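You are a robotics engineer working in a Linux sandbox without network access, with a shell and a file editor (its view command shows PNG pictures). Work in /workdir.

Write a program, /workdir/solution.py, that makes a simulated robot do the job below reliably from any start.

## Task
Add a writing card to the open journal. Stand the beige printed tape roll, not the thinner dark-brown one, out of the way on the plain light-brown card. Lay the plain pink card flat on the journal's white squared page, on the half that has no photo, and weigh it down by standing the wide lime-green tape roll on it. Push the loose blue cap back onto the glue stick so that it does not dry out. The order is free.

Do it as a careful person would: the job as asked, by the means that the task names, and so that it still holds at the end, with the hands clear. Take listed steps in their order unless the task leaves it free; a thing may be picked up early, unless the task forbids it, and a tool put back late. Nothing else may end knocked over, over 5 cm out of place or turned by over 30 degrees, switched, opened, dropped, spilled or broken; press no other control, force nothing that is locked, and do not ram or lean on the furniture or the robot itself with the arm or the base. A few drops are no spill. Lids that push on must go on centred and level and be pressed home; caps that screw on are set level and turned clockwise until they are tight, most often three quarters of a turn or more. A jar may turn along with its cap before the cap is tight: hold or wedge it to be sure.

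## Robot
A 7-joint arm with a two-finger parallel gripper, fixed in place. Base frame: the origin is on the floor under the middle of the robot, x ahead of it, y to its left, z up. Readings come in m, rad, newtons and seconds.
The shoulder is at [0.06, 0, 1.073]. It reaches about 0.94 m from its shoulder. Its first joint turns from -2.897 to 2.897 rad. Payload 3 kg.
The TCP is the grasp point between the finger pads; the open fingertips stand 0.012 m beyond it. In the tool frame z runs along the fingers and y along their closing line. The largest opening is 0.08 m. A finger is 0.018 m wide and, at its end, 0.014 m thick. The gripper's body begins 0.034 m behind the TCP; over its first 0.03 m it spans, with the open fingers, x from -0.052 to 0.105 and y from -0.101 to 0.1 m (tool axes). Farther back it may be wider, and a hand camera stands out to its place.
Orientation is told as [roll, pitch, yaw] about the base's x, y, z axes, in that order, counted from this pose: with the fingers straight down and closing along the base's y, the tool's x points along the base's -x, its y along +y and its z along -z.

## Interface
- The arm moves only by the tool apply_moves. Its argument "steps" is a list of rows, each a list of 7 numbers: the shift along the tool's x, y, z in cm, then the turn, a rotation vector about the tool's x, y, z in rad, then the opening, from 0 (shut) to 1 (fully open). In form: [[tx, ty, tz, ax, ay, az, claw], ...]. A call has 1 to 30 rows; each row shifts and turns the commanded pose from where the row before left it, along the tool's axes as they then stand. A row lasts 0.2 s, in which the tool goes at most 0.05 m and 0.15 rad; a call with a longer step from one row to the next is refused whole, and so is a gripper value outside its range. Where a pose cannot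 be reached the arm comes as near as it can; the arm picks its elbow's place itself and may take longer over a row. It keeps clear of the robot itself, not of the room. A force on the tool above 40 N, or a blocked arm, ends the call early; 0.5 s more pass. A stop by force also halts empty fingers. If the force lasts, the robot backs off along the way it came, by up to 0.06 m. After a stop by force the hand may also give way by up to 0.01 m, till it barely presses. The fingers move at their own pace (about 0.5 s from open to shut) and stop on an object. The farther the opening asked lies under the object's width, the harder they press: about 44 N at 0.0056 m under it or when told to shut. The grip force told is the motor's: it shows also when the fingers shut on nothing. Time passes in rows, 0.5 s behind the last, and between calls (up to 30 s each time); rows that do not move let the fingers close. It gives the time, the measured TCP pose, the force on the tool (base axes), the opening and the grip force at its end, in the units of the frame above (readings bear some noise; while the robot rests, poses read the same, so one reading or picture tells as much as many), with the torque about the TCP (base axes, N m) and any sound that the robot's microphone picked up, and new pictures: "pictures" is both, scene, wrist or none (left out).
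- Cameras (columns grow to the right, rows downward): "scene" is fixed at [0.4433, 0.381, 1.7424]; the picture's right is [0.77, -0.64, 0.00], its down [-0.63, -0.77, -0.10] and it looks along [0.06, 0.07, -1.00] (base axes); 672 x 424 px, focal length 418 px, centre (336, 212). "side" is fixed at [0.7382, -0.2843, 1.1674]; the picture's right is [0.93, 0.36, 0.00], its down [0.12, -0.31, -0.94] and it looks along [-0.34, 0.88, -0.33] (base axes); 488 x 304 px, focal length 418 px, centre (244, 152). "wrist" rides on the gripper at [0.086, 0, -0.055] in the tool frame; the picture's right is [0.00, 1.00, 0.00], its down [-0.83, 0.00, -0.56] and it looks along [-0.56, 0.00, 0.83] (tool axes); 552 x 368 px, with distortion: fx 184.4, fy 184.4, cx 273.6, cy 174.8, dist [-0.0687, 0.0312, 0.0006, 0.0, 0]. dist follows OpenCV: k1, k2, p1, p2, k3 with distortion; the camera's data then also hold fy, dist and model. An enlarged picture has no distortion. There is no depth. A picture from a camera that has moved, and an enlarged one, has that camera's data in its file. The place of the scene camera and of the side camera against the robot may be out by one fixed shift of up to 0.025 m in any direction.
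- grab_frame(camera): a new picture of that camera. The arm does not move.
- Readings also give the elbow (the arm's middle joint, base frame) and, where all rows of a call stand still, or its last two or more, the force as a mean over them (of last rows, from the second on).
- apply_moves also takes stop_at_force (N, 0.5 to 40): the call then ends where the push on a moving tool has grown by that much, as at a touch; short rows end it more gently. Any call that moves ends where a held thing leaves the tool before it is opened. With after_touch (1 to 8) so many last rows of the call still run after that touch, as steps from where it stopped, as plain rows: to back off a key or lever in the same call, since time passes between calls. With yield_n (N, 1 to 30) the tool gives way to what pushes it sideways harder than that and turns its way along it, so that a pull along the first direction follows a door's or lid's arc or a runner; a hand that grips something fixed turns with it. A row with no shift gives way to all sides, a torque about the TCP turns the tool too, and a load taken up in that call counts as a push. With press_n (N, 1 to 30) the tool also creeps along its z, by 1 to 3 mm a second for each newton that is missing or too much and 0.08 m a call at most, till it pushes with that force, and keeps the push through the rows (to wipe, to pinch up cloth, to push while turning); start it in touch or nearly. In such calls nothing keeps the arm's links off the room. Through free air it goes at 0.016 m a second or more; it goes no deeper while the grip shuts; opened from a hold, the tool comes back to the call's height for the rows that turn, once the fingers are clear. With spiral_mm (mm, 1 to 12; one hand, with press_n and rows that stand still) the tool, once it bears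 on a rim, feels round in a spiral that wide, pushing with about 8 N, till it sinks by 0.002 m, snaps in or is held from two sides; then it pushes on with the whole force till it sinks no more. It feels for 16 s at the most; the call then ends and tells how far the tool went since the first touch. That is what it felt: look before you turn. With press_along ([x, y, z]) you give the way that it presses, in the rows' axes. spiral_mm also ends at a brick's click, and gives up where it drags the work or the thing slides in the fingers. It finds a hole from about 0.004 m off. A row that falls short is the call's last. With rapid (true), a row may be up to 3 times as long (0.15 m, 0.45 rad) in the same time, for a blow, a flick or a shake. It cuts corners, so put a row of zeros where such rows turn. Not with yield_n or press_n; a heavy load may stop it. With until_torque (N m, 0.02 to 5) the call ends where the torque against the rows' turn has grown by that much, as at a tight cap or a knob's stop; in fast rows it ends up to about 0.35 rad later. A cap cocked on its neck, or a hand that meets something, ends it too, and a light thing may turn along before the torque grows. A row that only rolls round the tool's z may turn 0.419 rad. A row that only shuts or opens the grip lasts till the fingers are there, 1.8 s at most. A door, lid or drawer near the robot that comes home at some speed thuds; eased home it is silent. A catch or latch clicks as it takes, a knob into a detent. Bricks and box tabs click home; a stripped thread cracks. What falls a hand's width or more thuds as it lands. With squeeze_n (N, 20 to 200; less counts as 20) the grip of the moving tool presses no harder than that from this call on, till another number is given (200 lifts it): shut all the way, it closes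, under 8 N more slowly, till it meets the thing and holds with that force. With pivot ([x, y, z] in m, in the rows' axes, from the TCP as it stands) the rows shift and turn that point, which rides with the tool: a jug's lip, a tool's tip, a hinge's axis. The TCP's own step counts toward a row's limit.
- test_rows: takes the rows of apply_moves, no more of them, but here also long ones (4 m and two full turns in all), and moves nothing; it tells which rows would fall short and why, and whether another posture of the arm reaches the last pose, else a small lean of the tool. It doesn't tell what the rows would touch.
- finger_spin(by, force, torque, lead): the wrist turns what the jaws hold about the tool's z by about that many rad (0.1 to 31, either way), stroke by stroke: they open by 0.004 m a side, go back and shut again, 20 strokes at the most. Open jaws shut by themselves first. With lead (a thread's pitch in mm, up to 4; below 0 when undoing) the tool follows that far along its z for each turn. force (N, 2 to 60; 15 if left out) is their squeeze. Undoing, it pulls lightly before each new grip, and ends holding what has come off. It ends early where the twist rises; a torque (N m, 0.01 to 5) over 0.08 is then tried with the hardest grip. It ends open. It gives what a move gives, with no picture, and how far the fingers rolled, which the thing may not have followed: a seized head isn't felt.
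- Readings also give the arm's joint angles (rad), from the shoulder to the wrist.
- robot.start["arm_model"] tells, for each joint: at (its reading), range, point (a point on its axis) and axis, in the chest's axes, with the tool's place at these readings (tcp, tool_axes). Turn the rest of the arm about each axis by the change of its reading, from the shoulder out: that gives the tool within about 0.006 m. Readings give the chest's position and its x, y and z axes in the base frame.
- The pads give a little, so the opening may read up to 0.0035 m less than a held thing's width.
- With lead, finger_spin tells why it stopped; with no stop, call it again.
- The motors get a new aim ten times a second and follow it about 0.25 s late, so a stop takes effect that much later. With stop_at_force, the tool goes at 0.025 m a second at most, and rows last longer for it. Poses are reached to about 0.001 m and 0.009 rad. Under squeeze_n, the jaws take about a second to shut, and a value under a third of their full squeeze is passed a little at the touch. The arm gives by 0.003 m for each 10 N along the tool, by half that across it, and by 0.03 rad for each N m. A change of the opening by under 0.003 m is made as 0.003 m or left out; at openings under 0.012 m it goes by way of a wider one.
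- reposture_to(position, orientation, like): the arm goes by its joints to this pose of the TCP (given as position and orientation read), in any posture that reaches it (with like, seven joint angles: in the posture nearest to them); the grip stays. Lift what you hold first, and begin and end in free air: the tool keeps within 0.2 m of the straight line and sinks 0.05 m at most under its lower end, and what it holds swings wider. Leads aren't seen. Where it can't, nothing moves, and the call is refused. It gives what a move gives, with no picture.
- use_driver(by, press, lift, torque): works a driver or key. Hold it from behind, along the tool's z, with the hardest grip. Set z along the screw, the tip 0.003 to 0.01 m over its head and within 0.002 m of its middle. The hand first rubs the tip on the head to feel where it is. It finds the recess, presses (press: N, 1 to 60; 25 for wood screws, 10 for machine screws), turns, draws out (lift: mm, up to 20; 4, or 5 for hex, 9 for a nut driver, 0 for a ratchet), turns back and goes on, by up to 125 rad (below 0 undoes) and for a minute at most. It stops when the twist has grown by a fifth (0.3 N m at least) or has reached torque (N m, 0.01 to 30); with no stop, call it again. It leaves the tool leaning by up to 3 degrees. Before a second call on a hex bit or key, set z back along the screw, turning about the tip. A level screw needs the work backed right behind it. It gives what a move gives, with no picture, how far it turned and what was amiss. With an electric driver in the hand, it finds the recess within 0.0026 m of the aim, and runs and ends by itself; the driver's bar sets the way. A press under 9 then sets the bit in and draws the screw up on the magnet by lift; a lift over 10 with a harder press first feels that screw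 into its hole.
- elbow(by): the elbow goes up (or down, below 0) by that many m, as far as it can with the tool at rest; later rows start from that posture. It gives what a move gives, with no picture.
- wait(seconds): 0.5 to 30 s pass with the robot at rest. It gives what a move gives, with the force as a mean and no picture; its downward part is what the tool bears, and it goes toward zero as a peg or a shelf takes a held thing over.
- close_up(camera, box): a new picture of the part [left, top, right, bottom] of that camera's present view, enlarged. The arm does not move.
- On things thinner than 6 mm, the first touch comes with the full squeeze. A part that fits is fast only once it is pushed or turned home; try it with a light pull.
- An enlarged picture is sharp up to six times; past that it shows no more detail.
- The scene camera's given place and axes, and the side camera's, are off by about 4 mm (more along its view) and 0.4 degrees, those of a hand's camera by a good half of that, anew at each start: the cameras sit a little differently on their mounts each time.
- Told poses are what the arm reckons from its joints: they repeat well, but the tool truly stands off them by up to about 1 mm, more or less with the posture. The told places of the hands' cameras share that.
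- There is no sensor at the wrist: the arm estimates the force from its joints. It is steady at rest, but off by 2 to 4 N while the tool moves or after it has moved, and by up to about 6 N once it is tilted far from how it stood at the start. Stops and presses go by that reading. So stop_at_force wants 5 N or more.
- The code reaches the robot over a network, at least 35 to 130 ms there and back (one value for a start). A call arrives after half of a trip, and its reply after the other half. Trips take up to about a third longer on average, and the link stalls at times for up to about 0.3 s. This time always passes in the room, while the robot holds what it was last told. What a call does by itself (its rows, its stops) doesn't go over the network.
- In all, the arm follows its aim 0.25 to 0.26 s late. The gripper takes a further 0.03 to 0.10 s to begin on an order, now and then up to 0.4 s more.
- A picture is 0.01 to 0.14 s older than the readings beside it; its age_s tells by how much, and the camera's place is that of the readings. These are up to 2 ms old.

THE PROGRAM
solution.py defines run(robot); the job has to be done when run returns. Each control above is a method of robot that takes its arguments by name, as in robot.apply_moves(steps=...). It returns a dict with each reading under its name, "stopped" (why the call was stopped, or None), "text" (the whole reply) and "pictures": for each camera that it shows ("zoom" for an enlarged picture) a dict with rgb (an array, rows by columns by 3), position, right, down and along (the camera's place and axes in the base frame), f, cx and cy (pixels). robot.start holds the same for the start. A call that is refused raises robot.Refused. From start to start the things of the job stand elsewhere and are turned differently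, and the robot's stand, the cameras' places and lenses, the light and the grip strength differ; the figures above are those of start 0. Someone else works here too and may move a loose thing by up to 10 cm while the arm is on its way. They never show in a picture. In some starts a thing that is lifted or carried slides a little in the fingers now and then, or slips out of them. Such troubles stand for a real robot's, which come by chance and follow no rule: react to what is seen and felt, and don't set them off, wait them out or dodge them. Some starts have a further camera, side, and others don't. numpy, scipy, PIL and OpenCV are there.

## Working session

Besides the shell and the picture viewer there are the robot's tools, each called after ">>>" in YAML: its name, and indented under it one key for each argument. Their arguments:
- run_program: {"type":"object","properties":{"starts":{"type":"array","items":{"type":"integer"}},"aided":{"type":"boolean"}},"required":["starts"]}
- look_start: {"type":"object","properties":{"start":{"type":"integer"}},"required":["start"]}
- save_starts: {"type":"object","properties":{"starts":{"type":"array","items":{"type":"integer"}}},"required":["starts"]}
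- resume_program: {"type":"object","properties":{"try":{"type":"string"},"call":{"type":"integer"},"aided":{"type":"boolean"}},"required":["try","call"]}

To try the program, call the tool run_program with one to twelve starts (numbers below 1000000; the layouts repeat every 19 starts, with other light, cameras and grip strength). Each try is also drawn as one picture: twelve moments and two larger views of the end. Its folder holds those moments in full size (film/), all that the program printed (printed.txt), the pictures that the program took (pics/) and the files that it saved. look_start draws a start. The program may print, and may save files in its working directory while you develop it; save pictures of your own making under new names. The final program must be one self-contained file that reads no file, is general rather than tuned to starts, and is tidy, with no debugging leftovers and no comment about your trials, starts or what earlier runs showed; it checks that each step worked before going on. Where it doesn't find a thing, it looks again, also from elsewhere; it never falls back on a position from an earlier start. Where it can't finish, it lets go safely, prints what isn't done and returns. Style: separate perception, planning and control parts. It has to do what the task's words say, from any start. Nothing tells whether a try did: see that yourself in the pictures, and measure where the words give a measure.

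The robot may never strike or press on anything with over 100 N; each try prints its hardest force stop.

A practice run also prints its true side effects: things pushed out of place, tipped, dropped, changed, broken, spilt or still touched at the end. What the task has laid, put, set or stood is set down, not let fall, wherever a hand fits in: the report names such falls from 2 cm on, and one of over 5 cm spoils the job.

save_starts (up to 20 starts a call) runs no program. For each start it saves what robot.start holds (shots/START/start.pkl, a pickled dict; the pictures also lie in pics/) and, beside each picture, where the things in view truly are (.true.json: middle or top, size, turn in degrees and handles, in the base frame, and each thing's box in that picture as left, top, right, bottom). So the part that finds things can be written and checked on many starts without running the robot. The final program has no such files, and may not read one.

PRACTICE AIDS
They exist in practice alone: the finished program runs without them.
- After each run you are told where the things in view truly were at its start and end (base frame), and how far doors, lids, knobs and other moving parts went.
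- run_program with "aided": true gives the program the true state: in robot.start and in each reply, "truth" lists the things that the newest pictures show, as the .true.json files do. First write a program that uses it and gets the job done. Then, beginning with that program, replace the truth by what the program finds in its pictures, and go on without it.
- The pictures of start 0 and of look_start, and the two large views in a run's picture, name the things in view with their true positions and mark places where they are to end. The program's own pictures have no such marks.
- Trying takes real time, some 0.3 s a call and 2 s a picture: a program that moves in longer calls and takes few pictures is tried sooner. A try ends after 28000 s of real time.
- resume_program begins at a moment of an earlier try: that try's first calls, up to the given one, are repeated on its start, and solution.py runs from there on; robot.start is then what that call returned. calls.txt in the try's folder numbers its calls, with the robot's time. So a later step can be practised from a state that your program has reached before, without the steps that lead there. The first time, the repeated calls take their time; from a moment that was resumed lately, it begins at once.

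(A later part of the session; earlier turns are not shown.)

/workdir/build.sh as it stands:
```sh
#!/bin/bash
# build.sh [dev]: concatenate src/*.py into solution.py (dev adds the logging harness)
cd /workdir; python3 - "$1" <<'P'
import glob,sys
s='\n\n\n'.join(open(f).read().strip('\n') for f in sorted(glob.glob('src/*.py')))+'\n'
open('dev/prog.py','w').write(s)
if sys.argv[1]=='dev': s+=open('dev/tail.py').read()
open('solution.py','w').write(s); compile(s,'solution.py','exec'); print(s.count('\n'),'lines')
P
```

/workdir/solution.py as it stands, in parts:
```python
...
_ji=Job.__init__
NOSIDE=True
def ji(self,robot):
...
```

```bash
cd /workdir && for f in runs/0{26,27,33,34,38}_*/log.txt; do awk -v f=$f '/^(carry|pinch_card|put_card_down|set_down|slide_card)/{c=$0} /slipped/{print c}' $f; done | sort | uniq -c; for f in runs/0{26,27,33,34,38}_*/log.txt; do grep -h "PRINT Setback" $f; done | cut -c16-70 | sort | uniq -c | sort -rn
./build.sh dev; sed -i 's/^NOSIDE=True/NOSIDE=False/' solution.py
```

```text
      7 carry beige roll
     10 carry cap
      6 carry lime roll
      1 put_card_down
     24 it slipped out of the fingers
     21 the pink card is nowhere to be seen
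     16 the glue stick is nowhere to be seen
     14 the hand has no room, or no reach, to take it and set i
     11 the pink card has moved
      9 the cap has moved
      5 the beige roll is still on the page
      4 the lime roll has moved
      4 the beige roll has moved
      1 there is no free way to slide the pink card
      1 the fingers missed the cap
      1 the cap does not come to rest over the glue stick
      1 the cap catches on the stick's tip
1815 lines
```

>>> run_program:
  starts: [310,311,312,313,314,315,316,317,318]
  aided: true

```text
start 310: the program ran to its end; ended at 266 s after 182 calls; force stops 0; side effects: none; picture: runs/039_start310/film.png
truly, at the start (base frame, m): vintage label tape roll middle [0.671, -0.399, 0.767], turned -7.0 degrees; kraft journalling card middle [0.431, -0.242, 0.75], turned 106.0 degrees; pink journalling card middle [0.32, -0.307, 0.75], turned 177.0 degrees; squared page lower half top [0.649, -0.421, 0.754], turned -88.0 degrees; wide lime tape roll middle [0.681, -0.159, 0.766], turned 67.0 degrees; glue stick middle [0.296, -0.636, 0.79], turned -10.0 degrees; glue cap middle [0.44, -0.61, 0.764], turned -90.0 degrees
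truly, at the end (base frame, m): vintage label tape roll middle [0.43, -0.24, 0.763], turned -6.0 degrees; kraft journalling card middle [0.431, -0.242, 0.75], turned 106.0 degrees; pink journalling card middle [0.65, -0.421, 0.755], turned 90.0 degrees; squared page lower half top [0.649, -0.421, 0.754], turned -88.0 degrees; wide lime tape roll middle [0.649, -0.421, 0.771], turned 46.0 degrees; glue stick middle [0.295, -0.636, 0.79], turned -10.0 degrees; glue cap middle [0.295, -0.636, 0.829], turned -87.0 degrees; double-sided tape roll middle [0.538, -0.788, 0.754], turned 177.0 degrees; bead page marker middle [0.593, -0.487, 0.755], turned to 0.4 degrees (shut -100.0, open 100.0); bead page marker middle [0.592, -0.471, 0.755], turned to 0.4 degrees (shut -100.0, open 100.0); small kraft tape roll middle [0.61, -0.673, 0.756], turned -168.0 degrees; playground photo middle [0.611, -0.758, 0.751], its own corners [[0.549, -0.73, 0.751], [0.563, -0.806, 0.751], [0.673, -0.785, 0.751], [0.659, -0.71, 0.751]], 100% lying open; botanical book page middle [0.608, -0.778, 0.75], its own corners [[0.52, -0.74, 0.75], [0.555, -0.858, 0.75], [0.697, -0.816, 0.75], [0.662, -0.698, 0.75]], 100% lying open; black tape roll middle [0.669, -0.667, 0.756], turned 145.0 degrees; navy tape roll middle [0.665, -0.744, 0.757], turned -74.0 degrees
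truly, parts that move: bead page marker turns from -100 (shut) to 100 (open) degrees: 0.4 at the start, 0.4 to 0.4 on the way, 0.4 at the end; squared page turns from 0 (shut) to 180 (open) degrees: 180 at the start, 180 to 180 on the way, 180 at the end; journal front cover turns from 0 (shut) to 180 (open) degrees: 180 at the start, 180 to 180 on the way, 180 at the end; checked page turns from 0 (shut) to 180 (open) degrees: -0 at the start, -0 to -0 on the way, -0 at the end; tea-stained page turns from 0 (shut) to 180 (open) degrees: -0 at the start, -0 to -0 on the way, -0 at the end; blue page turns from 0 (shut) to 180 (open) degrees: -0 at the start, -0 to -0 on the way, -0 at the end; bead page marker turns from -100 (shut) to 100 (open) degrees: 0.4 at the start, 0.4 to 0.4 on the way, 0.4 at the end; bead page marker turns from -100 (shut) to 100 (open) degrees: 0.4 at the start, 0.4 to 0.4 on the way, 0.4 at the end
All done.
card [0.5 0.3] -2 lime [-0.2  0.1] beige [-1.1  2. ] |

start 311: the program ran to its end; ended at 321 s after 210 calls; force stops 1, the hardest at 40 N; side effects: none; picture: runs/039_start311/film.png
truly, at the start (base frame, m): vintage label tape roll middle [0.667, -0.455, 0.767], turned -166.0 degrees; kraft journalling card middle [0.362, -0.337, 0.75], turned -72.0 degrees; pink journalling card middle [0.342, -0.545, 0.75], turned -39.0 degrees; squared page lower half top [0.649, -0.471, 0.754], turned -88.0 degrees; wide lime tape roll middle [0.681, -0.209, 0.766], turned 67.0 degrees; glue stick middle [0.243, -0.613, 0.79], turned -158.0 degrees; black journal pen middle [0.497, -0.106, 0.755], turned -88.0 degrees; pen cap middle [0.499, -0.16, 0.756], turned -88.0 degrees; meadow sticker photo middle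 [0.566, -0.077, 0.751], turned -90.0 degrees; beach sticker photo middle [0.566, 0.007, 0.751], turned -90.0 degrees; sticker liner board middle [0.63, -0.035, 0.751], turned -90.0 degrees; floral washi strip middle [0.642, -0.08, 0.751], turned -89.0 degrees; vintage washi strip middle [0.642, 0.01, 0.751], turned -88.0 degrees; star washi strip middle [0.678, -0.08, 0.751], turned -91.0 degrees; navy washi strip middle [0.678, 0.01, 0.751], turned -90.0 degrees; cream journalling card middle [0.64, 0.115, 0.75], turned -86.0 degrees
truly, at the end (base frame, m): vintage label tape roll middle [0.362, -0.338, 0.763], turned -90.0 degrees; kraft journalling card middle [0.362, -0.337, 0.75], turned -71.0 degrees; pink journalling card middle [0.65, -0.468, 0.755], turned -90.0 degrees; squared page lower half top [0.649, -0.471, 0.754], turned -88.0 degrees; wide lime tape roll middle [0.649, -0.469, 0.771], turned 47.0 degrees; glue stick middle [0.244, -0.613, 0.79], turned -157.0 degrees; glue cap middle [0.244, -0.613, 0.829], turned -103.0 degrees; bead page marker middle [0.593, -0.537, 0.755], turned to 0.4 degrees (shut -100.0, open 100.0); bead page marker middle [0.592, -0.521, 0.755], turned to 0.4 degrees (shut -100.0, open 100.0); double-sided tape roll middle [0.538, -0.838, 0.754], turned 177.0 degrees; small kraft tape roll middle [0.61, -0.723, 0.756], turned -168.0 degrees
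truly, parts that move: bead page marker turns from -100 (shut) to 100 (open) degrees: 0.4 at the start, 0.4 to 0.4 on the way, 0.4 at the end; checked page turns from 0 (shut) to 180 (open) degrees: -0 at the start, -0 to -0 on the way, -0 at the end; tea-stained page turns from 0 (shut) to 180 (open) degrees: -0 at the start, -0 to -0 on the way, -0 at the end; blue page turns from 0 (shut) to 180 (open) degrees: -0 at the start, -0 to -0 on the way, -0 at the end; squared page turns from 0 (shut) to 180 (open) degrees: 180 at the start, 180 to 180 on the way, 180 at the end; journal front cover turns from 0 (shut) to 180 (open) degrees: 180 at the start, 180 to 180 on the way, 180 at the end; bead page marker turns from -100 (shut) to 100 (open) degrees: 0.4 at the start, 0.4 to 0.4 on the way, 0.4 at the end; bead page marker turns from -100 (shut) to 100 (open) degrees: 0.4 at the start, 0.4 to 0.4 on the way, 0.4 at the end
All done.
card [0.4 2.7] -2 lime [-0.6 -0.8] beige [-0.1 -0.7] | #38 the beige roll has moved;

start 312: the program ran to its end; ended at 260 s after 180 calls; force stops 0; side effects: none; picture: runs/039_start312/film.png
truly, at the start (base frame, m): vintage label tape roll middle [0.645, -0.479, 0.767], turned -175.0 degrees; kraft journalling card middle [0.431, -0.295, 0.75], turned -37.0 degrees; pink journalling card middle [0.348, -0.492, 0.75], turned 73.0 degrees; squared page lower half top [0.649, -0.471, 0.754], turned -88.0 degrees; wide lime tape roll middle [0.681, -0.209, 0.766], turned 67.0 degrees; glue stick middle [0.253, -0.621, 0.79], turned -94.0 degrees; glue cap middle [0.44, -0.66, 0.764], turned -90.0 degrees
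truly, at the end (base frame, m): vintage label tape roll middle [0.431, -0.295, 0.763], turned -174.0 degrees; kraft journalling card middle [0.431, -0.295, 0.75], turned -37.0 degrees; pink journalling card middle [0.65, -0.469, 0.755], turned 90.0 degrees; squared page lower half top [0.649, -0.471, 0.754], turned -88.0 degrees; wide lime tape roll middle [0.65, -0.468, 0.771], turned 48.0 degrees; glue stick middle [0.253, -0.62, 0.79], turned -93.0 degrees; glue cap middle [0.253, -0.62, 0.829], turned -101.0 degrees; bead page marker middle [0.593, -0.537, 0.755], turned to 0.4 degrees (shut -100.0, open 100.0); bead page marker middle [0.592, -0.521, 0.755], turned to 0.4 degrees (shut -100.0, open 100.0); small kraft tape roll middle [0.61, -0.723, 0.756], turned -168.0 degrees; double-sided tape roll middle [0.538, -0.838, 0.754], turned 177.0 degrees
truly, parts that move: bead page marker turns from -100 (shut) to 100 (open) degrees: 0.4 at the start, 0.4 to 0.4 on the way, 0.4 at the end; bead page marker turns from -100 (shut) to 100 (open) degrees: 0.4 at the start, 0.4 to 0.4 on the way, 0.4 at the end; squared page turns from 0 (shut) to 180 (open) degrees: 180 at the start, 180 to 180 on the way, 180 at the end; journal front cover turns from 0 (shut) to 180 (open) degrees: 180 at the start, 180 to 180 on the way, 180 at the end; checked page turns from 0 (shut) to 180 (open) degrees: -0 at the start, -0 to -0 on the way, -0 at the end; tea-stained page turns from 0 (shut) to 180 (open) degrees: -0 at the start, -0 to -0 on the way, -0 at the end; blue page turns from 0 (shut) to 180 (open) degrees: -0 at the start, -0 to -0 on the way, -0 at the end; wallet flap turns from 179 (shut) to 0 (open) degrees: -0 at the start, -0 to -0 on the way, -0 at the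 end
All done.
card [0.8 2. ] -2 lime [0.2 1.3] beige [0.6 0.2] |

start 313: the program ran to its end; ended at 393 s after 236 calls; force stops 0; side effects: none; picture: runs/039_start313/film.png
truly, at the start (base frame, m): vintage label tape roll middle [0.598, 0.552, 0.767], turned 152.0 degrees; kraft journalling card middle [0.228, 0.457, 0.75], turned -107.0 degrees; pink journalling card middle [0.327, 0.315, 0.75], turned 86.0 degrees; squared page lower half top [0.58, 0.55, 0.754], turned -43.0 degrees; wide lime tape roll middle [0.417, 0.758, 0.766], turned 112.0 degrees; glue stick middle [0.637, -0.063, 0.79], turned -111.0 degrees; glue cap middle [0.566, 0.269, 0.764], turned -45.0 degrees; bead page marker middle [0.575, 0.474, 0.755], turned to 0.4 degrees (shut -100.0, open 100.0); bead page marker middle [0.587, 0.464, 0.755], turned to 0.4 degrees (shut -100.0, open 100.0); small kraft tape roll middle [0.731, 0.344, 0.756], turned -123.0 degrees
truly, at the end (base frame, m): vintage label tape roll middle [0.23, 0.458, 0.763], turned 176.0 degrees; kraft journalling card middle [0.228, 0.458, 0.75], turned -107.0 degrees; pink journalling card middle [0.581, 0.551, 0.755], turned 135.0 degrees; squared page lower half top [0.58, 0.551, 0.754], turned -43.0 degrees; wide lime tape roll middle [0.582, 0.552, 0.771], turned 85.0 degrees; glue stick middle [0.638, -0.063, 0.79], turned -111.0 degrees; glue cap middle [0.638, -0.063, 0.829], turned -80.0 degrees; double-sided tape roll middle [0.761, 0.212, 0.754], turned -138.0 degrees; botanical book page middle [0.804, 0.269, 0.75], its own corners [[0.714, 0.233, 0.75], [0.822, 0.175, 0.75], [0.893, 0.305, 0.75], [0.785, 0.363, 0.75]], 100% lying open; playground photo middle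 [0.791, 0.285, 0.751], its own corners [[0.728, 0.261, 0.751], [0.791, 0.218, 0.751], [0.854, 0.31, 0.751], [0.791, 0.353, 0.751]], 100% lying open; poem page middle [0.878, 0.233, 0.751], its own corners [[0.762, 0.275, 0.751], [0.814, 0.128, 0.75], [0.991, 0.192, 0.763], [0.942, 0.338, 0.75]], 100% lying open
truly, parts that move: bead page marker turns from -100 (shut) to 100 (open) degrees: 0.4 at the start, 0.4 to 0.4 on the way, 0.4 at the end; bead page marker turns from -100 (shut) to 100 (open) degrees: 0.4 at the start, 0.4 to 0.4 on the way, 0.4 at the end; squared page turns from 0 (shut) to 180 (open) degrees: 180 at the start, 180 to 180 on the way, 180 at the end; journal front cover turns from 0 (shut) to 180 (open) degrees: 180 at the start, 180 to 180 on the way, 180 at the end; checked page turns from 0 (shut) to 180 (open) degrees: -0 at the start, -0 to -0 on the way, -0 at the end; tea-stained page turns from 0 (shut) to 180 (open) degrees: -0 at the start, -0 to -0 on the way, -0 at the end; blue page turns from 0 (shut) to 180 (open) degrees: -0 at the start, -0 to -0 on the way, -0 at the end; page marker knot turns from -85 (shut) to 85 (open) degrees: -0 at the start, -0 to -0 on the way, -0 at the end
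All done.
card [ 0.7 -0.4] -2 lime [2.2 0.4] beige [ 1.6 -1.1] | #163 the lime roll has moved;

start 314: the program ran to its end; ended at 254 s after 178 calls; force stops 0; side effects: none; picture: runs/039_start314/film.png
truly, at the start (base frame, m): vintage label tape roll middle [0.48, 0.678, 0.767], turned -7.0 degrees; kraft journalling card middle [0.286, 0.458, 0.75], turned 129.0 degrees; pink journalling card middle [0.415, 0.345, 0.75], turned -33.0 degrees; squared page lower half top [0.471, 0.699, 0.754], turned 2.0 degrees; wide lime tape roll middle [0.209, 0.731, 0.766], turned 157.0 degrees; glue stick middle [0.579, 0.323, 0.79], turned -175.0 degrees; pen cap middle [0.16, 0.549, 0.756], turned 2.0 degrees; glue cap middle [0.66, 0.49, 0.764], turned 0.0 degrees
truly, at the end (base frame, m): vintage label tape roll middle [0.285, 0.458, 0.763], turned -1.0 degrees; kraft journalling card middle [0.286, 0.458, 0.75], turned 129.0 degrees; pink journalling card middle [0.469, 0.7, 0.755], turned 0.0 degrees; squared page lower half top [0.471, 0.699, 0.754], turned 2.0 degrees; wide lime tape roll middle [0.468, 0.699, 0.771], turned 138.0 degrees; glue stick middle [0.579, 0.323, 0.79], turned -175.0 degrees; glue cap middle [0.579, 0.323, 0.829], turned -9.0 degrees; bead page marker middle [0.521, 0.642, 0.755], turned to 0.4 degrees (shut -100.0, open 100.0); bead page marker middle [0.537, 0.643, 0.755], turned to 0.4 degrees (shut -100.0, open 100.0); double-sided tape roll middle [0.838, 0.588, 0.754], turned -93.0 degrees
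truly, parts that move: bead page marker turns from -100 (shut) to 100 (open) degrees: 0.4 at the start, 0.4 to 0.4 on the way, 0.4 at the end; bead page marker turns from -100 (shut) to 100 (open) degrees: 0.4 at the start, 0.4 to 0.4 on the way, 0.4 at the end; squared page turns from 0 (shut) to 180 (open) degrees: 180 at the start, 180 to 180.1 on the way, 180 at the end; journal front cover turns from 0 (shut) to 180 (open) degrees: 180 at the start, 180 to 180 on the way, 180 at the end; checked page turns from 0 (shut) to 180 (open) degrees: -0 at the start, -0 to -0 on the way, -0 at the end; tea-stained page turns from 0 (shut) to 180 (open) degrees: -0 at the start, -0 to -0 on the way, -0 at the end; blue page turns from 0 (shut) to 180 (open) degrees: -0 at the start, -0 to -0 on the way, -0 at the end; wallet flap turns from 179 (shut) to 0 (open) degrees: -0 at the start, -0 to -0 on the way, -0 at the end
All done.
card [0.7 1.1] -1 lime [0.1 0.5] beige [0.3 0.9] |

start 315: the program ran to its end; ended at 279 s after 195 calls; force stops 0; side effects: none; picture: runs/039_start315/film.png
truly, at the start (base frame, m): vintage label tape roll middle [0.44, 0.679, 0.767], turned 4.0 degrees; kraft journalling card middle [0.243, 0.448, 0.75], turned -141.0 degrees; pink journalling card middle [0.354, 0.379, 0.75], turned -8.0 degrees; squared page lower half top [0.421, 0.699, 0.754], turned 2.0 degrees; wide lime tape roll middle [0.159, 0.731, 0.766], turned 157.0 degrees; glue stick middle [0.725, 0.286, 0.79], turned -111.0 degrees
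truly, at the end (base frame, m): vintage label tape roll middle [0.244, 0.45, 0.763], turned 11.0 degrees; kraft journalling card middle [0.243, 0.447, 0.75], turned -141.0 degrees; pink journalling card middle [0.42, 0.7, 0.755], turned 0.0 degrees; squared page lower half top [0.421, 0.699, 0.754], turned 2.0 degrees; wide lime tape roll middle [0.42, 0.696, 0.771], turned 133.0 degrees; glue stick middle [0.724, 0.286, 0.79], turned -112.0 degrees; glue cap middle [0.724, 0.286, 0.829], turned -19.0 degrees; double-sided tape roll middle [0.788, 0.588, 0.754], turned -93.0 degrees; small kraft tape roll middle [0.673, 0.66, 0.756], turned -78.0 degrees; playground photo middle [0.758, 0.661, 0.751], its own corners [[0.73, 0.599, 0.751], [0.806, 0.613, 0.751], [0.785, 0.723, 0.751], [0.71, 0.709, 0.751]], 100% lying open; botanical book page middle [0.778, 0.658, 0.75], its own corners [[0.74, 0.57, 0.75], [0.858, 0.605, 0.75], [0.816, 0.747, 0.75], [0.698, 0.712, 0.75]], 100% lying open; bead page marker middle [0.487, 0.643, 0.755], turned to 0.4 degrees (shut -100.0, open 100.0)
truly, parts that move: bead page marker turns from -100 (shut) to 100 (open) degrees: 0.4 at the start, 0.4 to 0.4 on the way, 0.4 at the end; bead page marker turns from -100 (shut) to 100 (open) degrees: 0.4 at the start, 0.4 to 0.4 on the way, 0.4 at the end; squared page turns from 0 (shut) to 180 (open) degrees: 180 at the start, 180 to 180 on the way, 180 at the end; journal front cover turns from 0 (shut) to 180 (open) degrees: 180 at the start, 180 to 180 on the way, 180 at the end; checked page turns from 0 (shut) to 180 (open) degrees: -0 at the start, -0 to -0 on the way, -0 at the end; tea-stained page turns from 0 (shut) to 180 (open) degrees: -0 at the start, -0 to -0 on the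 way, -0 at the end; blue page turns from 0 (shut) to 180 (open) degrees: -0 at the start, -0 to -0 on the way, -0 at the end; wallet flap turns from 179 (shut) to 0 (open) degrees: -0 at the start, -0 to 0.1 on the way, 0.1 at the end
All done.
card [0.1 1.4] -2 lime [-3.2 -0.6] beige [ 1.7 -1.5] | #123 it slipped out of the fingers;

start 316: the program ran to its end; ended at 339 s after 232 calls; force stops 2, the hardest at 52 N; side effects: none; picture: runs/039_start316/film.png
truly, at the start (base frame, m): vintage label tape roll middle [0.4, 0.698, 0.767], turned -172.0 degrees; kraft journalling card middle [0.258, 0.447, 0.75], turned -95.0 degrees; pink journalling card middle [0.352, 0.417, 0.75], turned 179.0 degrees; squared page lower half top [0.421, 0.699, 0.754], turned 2.0 degrees; wide lime tape roll middle [0.159, 0.731, 0.766], turned 157.0 degrees; glue stick middle [0.53, 0.357, 0.79], turned 154.0 degrees; glue cap middle [0.61, 0.49, 0.764], turned 0.0 degrees; bead page marker middle [0.471, 0.642, 0.755], turned to 0.4 degrees (shut -100.0, open 100.0); bead page marker middle [0.487, 0.643, 0.755], turned to 0.4 degrees (shut -100.0, open 100.0)
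truly, at the end (base frame, m): vintage label tape roll middle [0.258, 0.447, 0.763], turned -170.0 degrees; kraft journalling card middle [0.258, 0.447, 0.75], turned -95.0 degrees; pink journalling card middle [0.417, 0.7, 0.755], turned -180.0 degrees; squared page lower half top [0.421, 0.699, 0.754], turned 2.0 degrees; wide lime tape roll middle [0.417, 0.699, 0.771], turned 137.0 degrees; glue stick middle [0.53, 0.357, 0.79], turned 153.0 degrees; glue cap middle [0.53, 0.357, 0.829], turned -6.0 degrees; bead page marker middle [0.471, 0.642, 0.755], turned to 0.4 degrees (shut -100.0, open 100.0); bead page marker middle [0.487, 0.643, 0.755], turned to 0.4 degrees (shut -100.0, open 100.0); small kraft tape roll middle [0.673, 0.66, 0.756], turned -78.0 degrees; double-sided tape roll middle [0.788, 0.588, 0.754], turned -93.0 degrees
truly, parts that move: bead page marker turns from -100 (shut) to 100 (open) degrees: 0.4 at the start, 0.4 to 0.4 on the way, 0.4 at the end; bead page marker turns from -100 (shut) to 100 (open) degrees: 0.4 at the start, 0.4 to 0.4 on the way, 0.4 at the end; squared page turns from 0 (shut) to 180 (open) degrees: 180 at the start, 180 to 180 on the way, 180 at the end; journal front cover turns from 0 (shut) to 180 (open) degrees: 180 at the start, 180 to 180 on the way, 180 at the end; checked page turns from 0 (shut) to 180 (open) degrees: -0 at the start, -0 to -0 on the way, -0 at the end; tea-stained page turns from 0 (shut) to 180 (open) degrees: -0 at the start, -0 to -0 on the way, -0 at the end; blue page turns from 0 (shut) to 180 (open) degrees: -0 at the start, -0 to -0 on the way, -0 at the end; wallet flap turns from 179 (shut) to 0 (open) degrees: -0 at the start, -0 to -0 on the way, -0 at the end
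All done.
card [0.5 4.1] -2 lime [-0.3  0.3] beige [0.  0.4] | #103 the robot refused reposture_to: it found no w;

start 317: the program ran to its end; ended at 284 s after 196 calls; force stops 0; side effects: none; picture: runs/039_start317/film.png
truly, at the start (base frame, m): vintage label tape roll middle [0.689, -0.349, 0.767], turned 79.0 degrees; kraft journalling card middle [0.44, -0.197, 0.75], turned 116.0 degrees; pink journalling card middle [0.314, -0.337, 0.75], turned 58.0 degrees; squared page lower half top [0.699, -0.371, 0.754], turned -88.0 degrees; wide lime tape roll middle [0.731, -0.109, 0.766], turned 67.0 degrees; glue stick middle [0.404, -0.423, 0.79], turned 107.0 degrees; black journal pen middle [0.547, -0.006, 0.755], turned -88.0 degrees; pen cap middle [0.549, -0.06, 0.756], turned -88.0 degrees; meadow sticker photo middle [0.616, 0.023, 0.751], turned -90.0 degrees; beach sticker photo middle [0.616, 0.107, 0.751], turned -90.0 degrees; floral washi strip middle [0.692, 0.02, 0.751], turned -89.0 degrees; sticker liner board middle [0.68, 0.065, 0.751], turned -90.0 degrees; star washi strip middle [0.728, 0.02, 0.751], turned -91.0 degrees; vintage washi strip middle [0.692, 0.11, 0.751], turned -88.0 degrees; navy washi strip middle [0.728, 0.11, 0.751], turned -90.0 degrees; word sticker middle [0.774, 0.01, 0.751], turned -90.0 degrees
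truly, at the end (base frame, m): vintage label tape roll middle [0.44, -0.197, 0.763], turned 80.0 degrees; kraft journalling card middle [0.44, -0.197, 0.75], turned 116.0 degrees; pink journalling card middle [0.7, -0.371, 0.755], turned 90.0 degrees; squared page lower half top [0.699, -0.371, 0.754], turned -88.0 degrees; wide lime tape roll middle [0.7, -0.37, 0.771], turned 46.0 degrees; glue stick middle [0.404, -0.423, 0.79], turned 108.0 degrees; glue cap middle [0.404, -0.423, 0.829], turned -105.0 degrees; bead page marker middle [0.642, -0.421, 0.755], turned to 0.4 degrees (shut -100.0, open 100.0); bead page marker middle [0.643, -0.437, 0.755], turned to 0.4 degrees (shut -100.0, open 100.0); pen cap middle [0.549, -0.06, 0.756], turned -88.0 degrees; small kraft tape roll middle [0.66, -0.623, 0.756], turned -168.0 degrees; squared page middle [0.755, -0.371, 0.754], turned to 180.0 degrees (shut 0.0, open 180.0); journal front cover middle [0.755, -0.37, 0.752], turned to 180.0 degrees (shut 0.0, open 180.0); checked page middle [0.758, -0.468, 0.757], turned to -0.0 degrees (shut 0.0, open 180.0); tea-stained page middle [0.759, -0.47, 0.756], turned to -0.0 degrees (shut 0.0, open 180.0); blue page middle [0.759, -0.472, 0.755], turned to -0.0 degrees (shut 0.0, open 180.0)
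truly, parts that move: bead page marker turns from -100 (shut) to 100 (open) degrees: 0.4 at the start, 0.4 to 0.4 on the way, 0.4 at the end; bead page marker turns from -100 (shut) to 100 (open) degrees: 0.4 at the start, 0.4 to 0.4 on the way, 0.4 at the end; squared page turns from 0 (shut) to 180 (open) degrees: 180 at the start, 180 to 180 on the way, 180 at the end; journal front cover turns from 0 (shut) to 180 (open) degrees: 180 at the start, 180 to 180 on the way, 180 at the end; checked page turns from 0 (shut) to 180 (open) degrees: -0 at the start, -0 to -0 on the way, -0 at the end; tea-stained page turns from 0 (shut) to 180 (open) degrees: -0 at the start, -0 to -0 on the way, -0 at the end; blue page turns from 0 (shut) to 180 (open) degrees: -0 at the start, -0 to -0 on the way, -0 at the end; wallet flap turns from 179 (shut) to 0 (open) degrees: -0 at the start, -0 to -0 on the way, -0 at the end
All done.
card [-0.6  0.3] -2 lime [0.3 1.2] beige [-0.6 -0. ] | #151 it slipped out of the fingers;

start 318: the program ran to its end; ended at 469 s after 319 calls; force stops 14, the hardest at 78 N; side effects: glue stick/cap tipped; picture: runs/039_start318/film.png
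truly, at the start (base frame, m): vintage label tape roll middle [0.65, -0.347, 0.767], turned 35.0 degrees; kraft journalling card middle [0.45, -0.229, 0.75], turned -52.0 degrees; pink journalling card middle [0.307, -0.284, 0.75], turned 82.0 degrees; squared page lower half top [0.649, -0.371, 0.754], turned -88.0 degrees; wide lime tape roll middle [0.681, -0.109, 0.766], turned 67.0 degrees; glue stick middle [0.244, -0.561, 0.79], turned 52.0 degrees; glue cap middle [0.44, -0.56, 0.764], turned -90.0 degrees
truly, at the end (base frame, m): vintage label tape roll middle [0.449, -0.229, 0.763], turned 34.0 degrees; kraft journalling card middle [0.45, -0.229, 0.75], turned -52.0 degrees; pink journalling card middle [0.65, -0.37, 0.755], turned 90.0 degrees; squared page lower half top [0.649, -0.371, 0.754], turned -88.0 degrees; wide lime tape roll middle [0.65, -0.371, 0.771], turned 45.0 degrees; glue stick middle [0.244, -0.561, 0.79], turned 51.0 degrees; squared page middle [0.705, -0.371, 0.754], turned to 180.0 degrees (shut 0.0, open 180.0); bead page marker middle [0.592, -0.421, 0.755], turned to 0.4 degrees (shut -100.0, open 100.0); journal front cover middle [0.705, -0.37, 0.752], turned to 180.0 degrees (shut 0.0, open 180.0); bead page marker middle [0.593, -0.437, 0.755], turned to 0.4 degrees (shut -100.0, open 100.0); bedroom photo middle [0.751, -0.367, 0.755], turned -90.0 degrees; checked page middle [0.708, -0.468, 0.757], turned to -0.0 degrees (shut 0.0, open 180.0); tea-stained page middle [0.708, -0.47, 0.756], turned to -0.0 degrees (shut 0.0, open 180.0); blue page middle [0.709, -0.472, 0.755], turned to -0.0 degrees (shut 0.0, open 180.0); journal middle [0.709, -0.474, 0.752], turned -88.0 degrees; lake photo middle [0.75, -0.469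, 0.757], turned -91.0 degrees
truly, parts that move: bead page marker turns from -100 (shut) to 100 (open) degrees: 0.4 at the start, 0.4 to 0.4 on the way, 0.4 at the end; bead page marker turns from -100 (shut) to 100 (open) degrees: 0.4 at the start, 0.4 to 0.4 on the way, 0.4 at the end; squared page turns from 0 (shut) to 180 (open) degrees: 180 at the start, 180 to 180 on the way, 180 at the end; journal front cover turns from 0 (shut) to 180 (open) degrees: 180 at the start, 180 to 180 on the way, 180 at the end; checked page turns from 0 (shut) to 180 (open) degrees: -0 at the start, -0 to -0 on the way, -0 at the end; tea-stained page turns from 0 (shut) to 180 (open) degrees: -0 at the start, -0 to -0 on the way, -0 at the end; blue page turns from 0 (shut) to 180 (open) degrees: -0 at the start, -0 to -0 on the way, -0 at the end; wallet flap turns from 179 (shut) to 0 (open) degrees: -0 at the start, -0 to -0 on the way, -0 at the end
Not done: push the cap onto the glue stick
card [0.7 1.2] -2 lime [-0.  -1.8] beige [-0.9 -0.3] | #151 it slipped out of the fingers; #164 the arm was stopped: stopped in row 2: the fo; #176 the arm was stopped: stopped in row 2: the fo; #185 the arm was stopped: stopped in row 2: the fo; #194 the arm was stopped: stopped in row 2: the fo; #212 the arm was stopped: stopped in row 2: the fo;
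```

```bash
cd /workdir; ls; ls runs | tail -8; wc -l src/*.py; cat runs/039_start318/log.txt | cut -c1-220 | tail -150
```

```text
build.sh
dev
mont.py
pics
runs
shots
solution.py
src
start0
summ.py
view
039_start311
039_start312
039_start313
039_start314
039_start315
039_start316
039_start317
039_start318
  115 src/00_head.py
  462 src/10_percept.py
  385 src/20_plan.py
  142 src/30_control.py
  204 src/40_observer.py
  430 src/50_job.py
 1738 total
  #214 apply 3  t 313.9 [0.2691, -0.595, 0.9026] F [0.0, -0.3, 0.6] w 0.0799 q-0.6,0.4 
cap_stick
locate glue stick
  #215 apply 9  t 316.3 [0.2322, -0.5241, 0.9005] F [0.5, -1.1, -0.5] w 0.0799 q-0.5,0.2 
  #216 SEE glue stick [ 0.2444 -0.5625  0.7501] 108.2 score 0.55  err [ 0.4 -1.5]
locate cap
  #217 apply 13  t 319.5 [0.256, -0.5999, 0.8997] F [0.0, -0.5, 0.0] w 0.0799 q-0.2,0.1 
  #218 SEE cap [ 0.2696 -0.5955  0.7501] -126.6 score 0.62 LYING err [ 0.6 -0.5]
  #220 apply 21  t 325.5 [0.2695, -0.5953, 0.872] F [-2.2, 0.5, -0.1] w 0.0799 q-0.6,0.5 
  #221 apply 2  t 326.6 [0.2702, -0.5957, 0.8433] F [-1.5, 1.8, 2.1] w 0.0799 q-0.6,0.5 stopped in row 2: the force on the tool passed its limit at 63 N (the readings are from after the st
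PRINT Setback: the arm was stopped: stopped in row 2: the force on the tool passed its limit at 63 N (the readings are from after the stop); the commanded pose is now the measured one
recover
  #222 apply 2  t 327.5 [0.2702, -0.5957, 0.8434] F [-1.6, 1.9, 1.1] w 0.0799 q-0.6,0.5 
  #223 apply 3  t 328.7 [0.2699, -0.5952, 0.9023] F [-1.8, 0.2, -1.7] w 0.0799 q-0.6,0.4 
  #224 apply 3  t 329.8 [0.2705, -0.5952, 1.0005] F [-1.2, 0.0, -0.4] w 0.0799 q-0.7,0.3 
  #225 repos 0  t 331.7 [0.2423, -0.5186, 1.0303] F [-1.8, -1.1, 1.0] w 0.0799 q-0.1,0.0 
cap_stick
locate glue stick
  #226 apply 1  t 332.5 [0.2329, -0.5241, 1.0301] F [-1.4, -0.5, 0.1] w 0.0799 q-0.1,0.0 
  #227 apply 4  t 333.8 [0.2313, -0.5253, 0.9004] F [-1.4, -1.2, -0.3] w 0.0799 q-0.0,0.0 
  #228 SEE glue stick [ 0.2443 -0.5618  0.7501] 111.2 score 0.55  err [ 0.3 -0.8]
locate cap
  #229 apply 13  t 337.1 [0.2568, -0.5989, 0.9002] F [-2.4, -0.1, -2.0] w 0.0799 q0.1,-0.1 
  #230 SEE cap [ 0.2695 -0.5956  0.7501] -126.6 score 0.61 LYING err [ 0.5 -0.6]
  #232 apply 21  t 343.3 [0.2698, -0.5962, 0.8735] F [-0.8, 0.7, -0.8] w 0.0799 q-0.3,0.2 
  #233 apply 2  t 344.5 [0.27, -0.5991, 0.842] F [-0.1, 0.4, 1.6] w 0.0799 q-0.2,0.2 stopped in row 2: the force on the tool passed its limit at 78 N (the readings are from after the st
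PRINT Setback: the arm was stopped: stopped in row 2: the force on the tool passed its limit at 78 N (the readings are from after the stop); the commanded pose is now the measured one
recover
  #234 apply 2  t 345.5 [0.2698, -0.599, 0.8425] F [-1.5, 0.0, 1.4] w 0.0799 q-0.2,0.2 
  #235 apply 4  t 347.0 [0.2695, -0.5984, 0.9036] F [-1.4, 0.2, -1.3] w 0.0799 q-0.3,0.2 
cap_stick
locate glue stick
  #236 apply 9  t 349.4 [0.2318, -0.5238, 0.8996] F [-0.5, -1.4, 0.5] w 0.0799 q-0.2,0.1 
  #237 SEE glue stick [ 0.2445 -0.5624  0.7501] 108.7 score 0.55  err [ 0.5 -1.4]
locate cap
  #238 apply 12  t 352.5 [0.2557, -0.5996, 0.9001] F [-1.6, 0.5, -1.2] w 0.0799 q0.1,-0.0 
  #239 SEE cap [ 0.2698 -0.5952  0.7501] -126.8 score 0.62 LYING err [ 0.8 -0.2]
  #241 apply 21  t 358.7 [0.2698, -0.5958, 0.8731] F [-2.2, 0.0, 1.6] w 0.0799 q-0.3,0.2 
  #242 apply 2  t 359.7 [0.2694, -0.5958, 0.8433] F [-2.1, -0.8, 2.7] w 0.0799 q-0.3,0.3 stopped in row 2: the force on the tool passed its limit at 55 N (the readings are from after the st
PRINT Setback: the arm was stopped: stopped in row 2: the force on the tool passed its limit at 55 N (the readings are from after the stop); the commanded pose is now the measured one
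recover
  #243 apply 2  t 360.7 [0.2693, -0.5956, 0.8434] F [-2.0, -0.7, 2.1] w 0.0799 q-0.3,0.3 
  #244 apply 3  t 361.9 [0.2695, -0.5949, 0.9022] F [0.2, -1.1, 1.3] w 0.0799 q-0.4,0.2 
cap_stick
locate glue stick
  #245 apply 9  t 364.2 [0.2319, -0.5246, 0.9009] F [0.0, -3.2, -0.1] w 0.0799 q-0.3,0.1 
  #246 SEE glue stick [ 0.2444 -0.5623  0.7501] 109.2 score 0.55  err [ 0.4 -1.3]
locate cap
  #247 apply 12  t 367.4 [0.2561, -0.5993, 0.8989] F [-1.6, 0.7, -0.2] w 0.0799 q-0.0,0.0 
  #248 SEE cap [ 0.2699 -0.5954  0.7501] -126.4 score 0.60 LYING err [ 0.9 -0.4]
  #250 apply 20  t 373.1 [0.2695, -0.5958, 0.8736] F [-1.3, 1.0, -0.4] w 0.0799 q-0.4,0.3 
  #251 apply 2  t 374.2 [0.2702, -0.5953, 0.8428] F [-2.1, 0.7, 1.3] w 0.0799 q-0.4,0.3 stopped in row 2: the force on the tool passed its limit at 69 N (the readings are from after the st
PRINT Setback: the arm was stopped: stopped in row 2: the force on the tool passed its limit at 69 N (the readings are from after the stop); the commanded pose is now the measured one
recover
  #252 apply 2  t 375.2 [0.2704, -0.5952, 0.8429] F [-2.3, 0.9, 1.0] w 0.0799 q-0.4,0.3 
  #253 apply 4  t 376.5 [0.27, -0.5948, 0.903] F [-1.1, -0.9, -1.1] w 0.0799 q-0.5,0.3 
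locate beige roll
  #254 apply 14  t 380.0 [0.4399, -0.2244, 0.9] F [-2.0, 0.3, 0.3] w 0.0799 q-0.1,0.0 
  #255 SEE beige roll [ 0.4496 -0.2302  0.7501] 150.5 score 0.45  err [ 0.6 -1.2]
  #256 SEE brown card [ 0.4505 -0.2297  0.7501] 38.4 score 1.00  err [ 0.5 -0.7]
locate pink card
  #257 apply 8  t 382.4 [0.6495, -0.3726, 0.9007] F [-2.6, -0.3, 0.5] w 0.0799 q-0.1,0.1 
  #258 SEE pink card [ 0.6502 -0.3703  0.7541] 0.4 score 0.69  err [ 0.2 -0.3]
  #259 SEE page [ 0.6496 -0.3715  0.7501] 2.0 score 0.41  err [ 0.6 -0.5]
locate lime roll
  #260 apply 1  t 383.5 [0.6373, -0.3629, 0.8994] F [-1.4, -1.6, -2.0] w 0.0799 q-0.1,0.1 
  #261 SEE lime roll [ 0.6502 -0.3725  0.7541] 148.6 score 0.92  err [ 0.2 -1.5]
  #262 SEE pink card [ 0.6501 -0.3705  0.7541] 0.4 score 0.69  err [ 0.1 -0.5]
cap_stick
locate glue stick
  #263 apply 14  t 387.2 [0.2304, -0.5227, 0.9016] F [-0.9, -0.1, 0.9] w 0.0799 q-0.4,0.2 
  #264 SEE glue stick [ 0.2442 -0.5625  0.7501] 109.2 score 0.56  err [ 0.2 -1.5]
locate cap
  #265 apply 13  t 390.5 [0.2562, -0.5998, 0.9004] F [0.4, -0.3, -0.1] w 0.0799 q-0.2,0.1 
  #266 SEE cap [ 0.2699 -0.5954  0.7501] -126.5 score 0.61 LYING err [ 0.9 -0.4]
  #268 apply 21  t 396.5 [0.2705, -0.5952, 0.8725] F [-1.4, 0.6, 1.2] w 0.0799 q-0.5,0.4 
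  #269 apply 2  t 397.5 [0.2704, -0.5951, 0.8431] F [-0.5, 0.3, 1.3] w 0.0799 q-0.5,0.4 stopped in row 2: the force on the tool passed its limit at 69 N (the readings are from after the st
PRINT Setback: the arm was stopped: stopped in row 2: the force on the tool passed its limit at 69 N (the readings are from after the stop); the commanded pose is now the measured one
recover
  #270 apply 2  t 398.5 [0.2704, -0.5952, 0.8431] F [-0.6, 0.3, 0.1] w 0.0799 q-0.5,0.4 
  #271 apply 3  t 399.6 [0.2699, -0.5944, 0.9029] F [-0.6, 0.6, -0.4] w 0.0799 q-0.6,0.4 
cap_stick
locate glue stick
  #272 apply 9  t 402.0 [0.2318, -0.5254, 0.8993] F [-1.0, -2.3, 1.8] w 0.0799 q-0.5,0.2 
  #273 SEE glue stick [ 0.2445 -0.5623  0.7501] 111.2 score 0.55  err [ 0.5 -1.3]
locate cap
  #274 apply 13  t 405.3 [0.2567, -0.599, 0.8998] F [-2.6, -0.6, 1.0] w 0.0799 q-0.2,0.1 
  #275 SEE cap [ 0.2695 -0.5954  0.7501] -126.6 score 0.62 LYING err [ 0.5 -0.4]
  #277 apply 21  t 411.2 [0.2694, -0.5951, 0.8724] F [-1.8, -0.7, -1.2] w 0.0799 q-0.6,0.5 
  #278 apply 2  t 412.3 [0.2696, -0.5957, 0.843] F [0.0, 0.0, 1.4] w 0.0799 q-0.6,0.5 stopped in row 2: the force on the tool passed its limit at 69 N (the readings are from after the st
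PRINT Setback: the arm was stopped: stopped in row 2: the force on the tool passed its limit at 69 N (the readings are from after the stop); the commanded pose is now the measured one
recover
  #279 apply 2  t 413.2 [0.2696, -0.5957, 0.843] F [-0.1, -0.3, 0.9] w 0.0799 q-0.6,0.5 
  #280 apply 3  t 414.4 [0.2696, -0.5947, 0.9029] F [-0.1, -1.0, -0.9] w 0.0799 q-0.6,0.4 
  #281 apply 3  t 415.6 [0.2697, -0.5956, 0.9996] F [-1.7, 0.4, 1.2] w 0.0799 q-0.7,0.3 
  #282 repos 0  t 417.4 [0.2427, -0.5188, 1.0302] F [-1.0, -1.7, 0.4] w 0.0799 q-0.0,0.0 
cap_stick
locate glue stick
  #283 apply 4  t 418.8 [0.2321, -0.5241, 0.9005] F [-2.0, -0.6, 0.1] w 0.0799 q-0.1,0.0 
  #284 SEE glue stick [ 0.2445 -0.5619  0.7501] 110.9 score 0.55  err [ 0.5 -0.9]
locate cap
  #285 apply 13  t 422.1 [0.2567, -0.5992, 0.8989] F [-1.5, 0.7, 0.8] w 0.0799 q0.2,-0.1 
  #286 SEE cap [ 0.2696 -0.5955  0.7501] -126.8 score 0.62 LYING err [ 0.6 -0.5]
  #288 apply 21  t 428.0 [0.2689, -0.5952, 0.8741] F [0.6, -0.4, 0.7] w 0.0799 q-0.3,0.2 
  #289 apply 2  t 429.0 [0.2701, -0.5955, 0.8432] F [-0.1, -1.2, -1.7] w 0.0799 q-0.2,0.2 stopped in row 2: the force on the tool passed its limit at 58 N (the readings are from after the st
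PRINT Setback: the arm was stopped: stopped in row 2: the force on the tool passed its limit at 58 N (the readings are from after the stop); the commanded pose is now the measured one
recover
  #290 apply 2  t 430.0 [0.2699, -0.5955, 0.8433] F [-0.4, -1.0, -2.2] w 0.0799 q-0.2,0.2 
  #291 apply 3  t 431.1 [0.2698, -0.5946, 0.9016] F [-0.5, -1.0, 0.0] w 0.0799 q-0.3,0.2 
cap_stick
locate glue stick
  #292 apply 9  t 433.5 [0.2323, -0.5233, 0.9008] F [0.1, -0.7, 1.0] w 0.0799 q-0.2,0.1 
  #293 SEE glue stick [ 0.2442 -0.5626  0.7501] 108.8 score 0.51  err [ 0.2 -1.6]
locate cap
  #294 apply 12  t 436.6 [0.2563, -0.6, 0.8995] F [-2.3, -0.1, -0.1] w 0.0799 q0.1,-0.1 
  #295 SEE cap [ 0.2696 -0.5955  0.7501] -126.7 score 0.62 LYING err [ 0.6 -0.5]
  #297 apply 21  t 442.5 [0.2688, -0.5955, 0.8721] F [-0.8, 0.2, -1.2] w 0.0799 q-0.3,0.2 
  #298 apply 2  t 443.6 [0.2688, -0.5961, 0.8432] F [0.1, 0.2, 1.4] w 0.0799 q-0.3,0.3 stopped in row 2: the force on the tool passed its limit at 55 N (the readings are from after the st
PRINT Setback: the arm was stopped: stopped in row 2: the force on the tool passed its limit at 55 N (the readings are from after the stop); the commanded pose is now the measured one
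recover
  #299 apply 2  t 444.5 [0.2689, -0.5962, 0.8434] F [0.2, 0.3, 0.6] w 0.0799 q-0.3,0.3 
  #300 apply 3  t 445.7 [0.2693, -0.5963, 0.9017] F [-0.5, -0.3, -1.1] w 0.0799 q-0.3,0.2 
cap_stick
locate glue stick
  #301 apply 9  t 448.1 [0.2316, -0.5246, 0.9009] F [-1.6, -0.3, 1.7] w 0.0799 q-0.2,0.1 
  #302 SEE glue stick [ 0.2443 -0.5622  0.7501] 111.4 score 0.55  err [ 0.3 -1.2]
locate cap
  #303 apply 13  t 451.4 [0.2559, -0.599, 0.8989] F [-1.5, 0.3, 0.1] w 0.0799 q-0.0,0.0 
  #304 SEE cap [ 0.2698 -0.5957  0.7501] -126.7 score 0.61 LYING err [ 0.8 -0.7]
  #306 apply 21  t 457.4 [0.2696, -0.5955, 0.8738] F [-0.6, 0.4, -1.5] w 0.0799 q-0.4,0.3 
  #307 apply 2  t 458.5 [0.2703, -0.5954, 0.8431] F [0.2, 1.9, 2.5] w 0.0799 q-0.4,0.3 stopped in row 2: the force on the tool passed its limit at 63 N (the readings are from after the st
PRINT Setback: the arm was stopped: stopped in row 2: the force on the tool passed its limit at 63 N (the readings are from after the stop); the commanded pose is now the measured one
recover
  #308 apply 2  t 459.4 [0.2703, -0.5955, 0.8431] F [0.2, 1.9, 2.6] w 0.0799 q-0.4,0.3 
  #309 apply 3  t 460.6 [0.2701, -0.5954, 0.9025] F [-1.0, -0.3, -1.5] w 0.0799 q-0.4,0.3 
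locate beige roll
  #310 apply 14  t 464.1 [0.4404, -0.2236, 0.9018] F [-2.0, -0.2, 0.9] w 0.0799 q-0.1,-0.0 
  #311 SEE beige roll [ 0.4495 -0.23    0.7501] 149.9 score 0.46  err [ 0.5 -1. ]
  #312 SEE brown card [ 0.4504 -0.2296  0.7501] 38.4 score 1.00  err [ 0.4 -0.6]
locate pink card
  #313 apply 8  t 466.6 [0.649, -0.371, 0.9] F [-2.1, 0.2, 2.0] w 0.0799 q-0.1,0.1 
  #314 SEE pink card [ 0.6501 -0.3707  0.7541] 0.3 score 0.68  err [ 0.1 -0.7]
  #315 SEE page [ 0.6496 -0.3717  0.7501] 2.0 score 0.41  err [ 0.6 -0.7]
locate lime roll
  #316 apply 1  t 467.7 [0.6364, -0.3642, 0.8996] F [-0.4, -0.8, -0.6] w 0.0799 q-0.1,0.1 
  #317 SEE lime roll [ 0.6503 -0.3723  0.7541] 149.0 score 0.91  err [ 0.3 -1.3]
  #318 SEE pink card [ 0.6503 -0.3705  0.7541] 0.4 score 0.63  err [ 0.3 -0.5]
  #319 apply 1  t 468.8 [0.6369, -0.3642, 0.9031] F [-1.8, -0.9, -0.2] w 0.0799 q-0.1,0.1 
PRINT Not done: push the cap onto the glue stick
real 479.8604416847229 cpu 24.079863823
```

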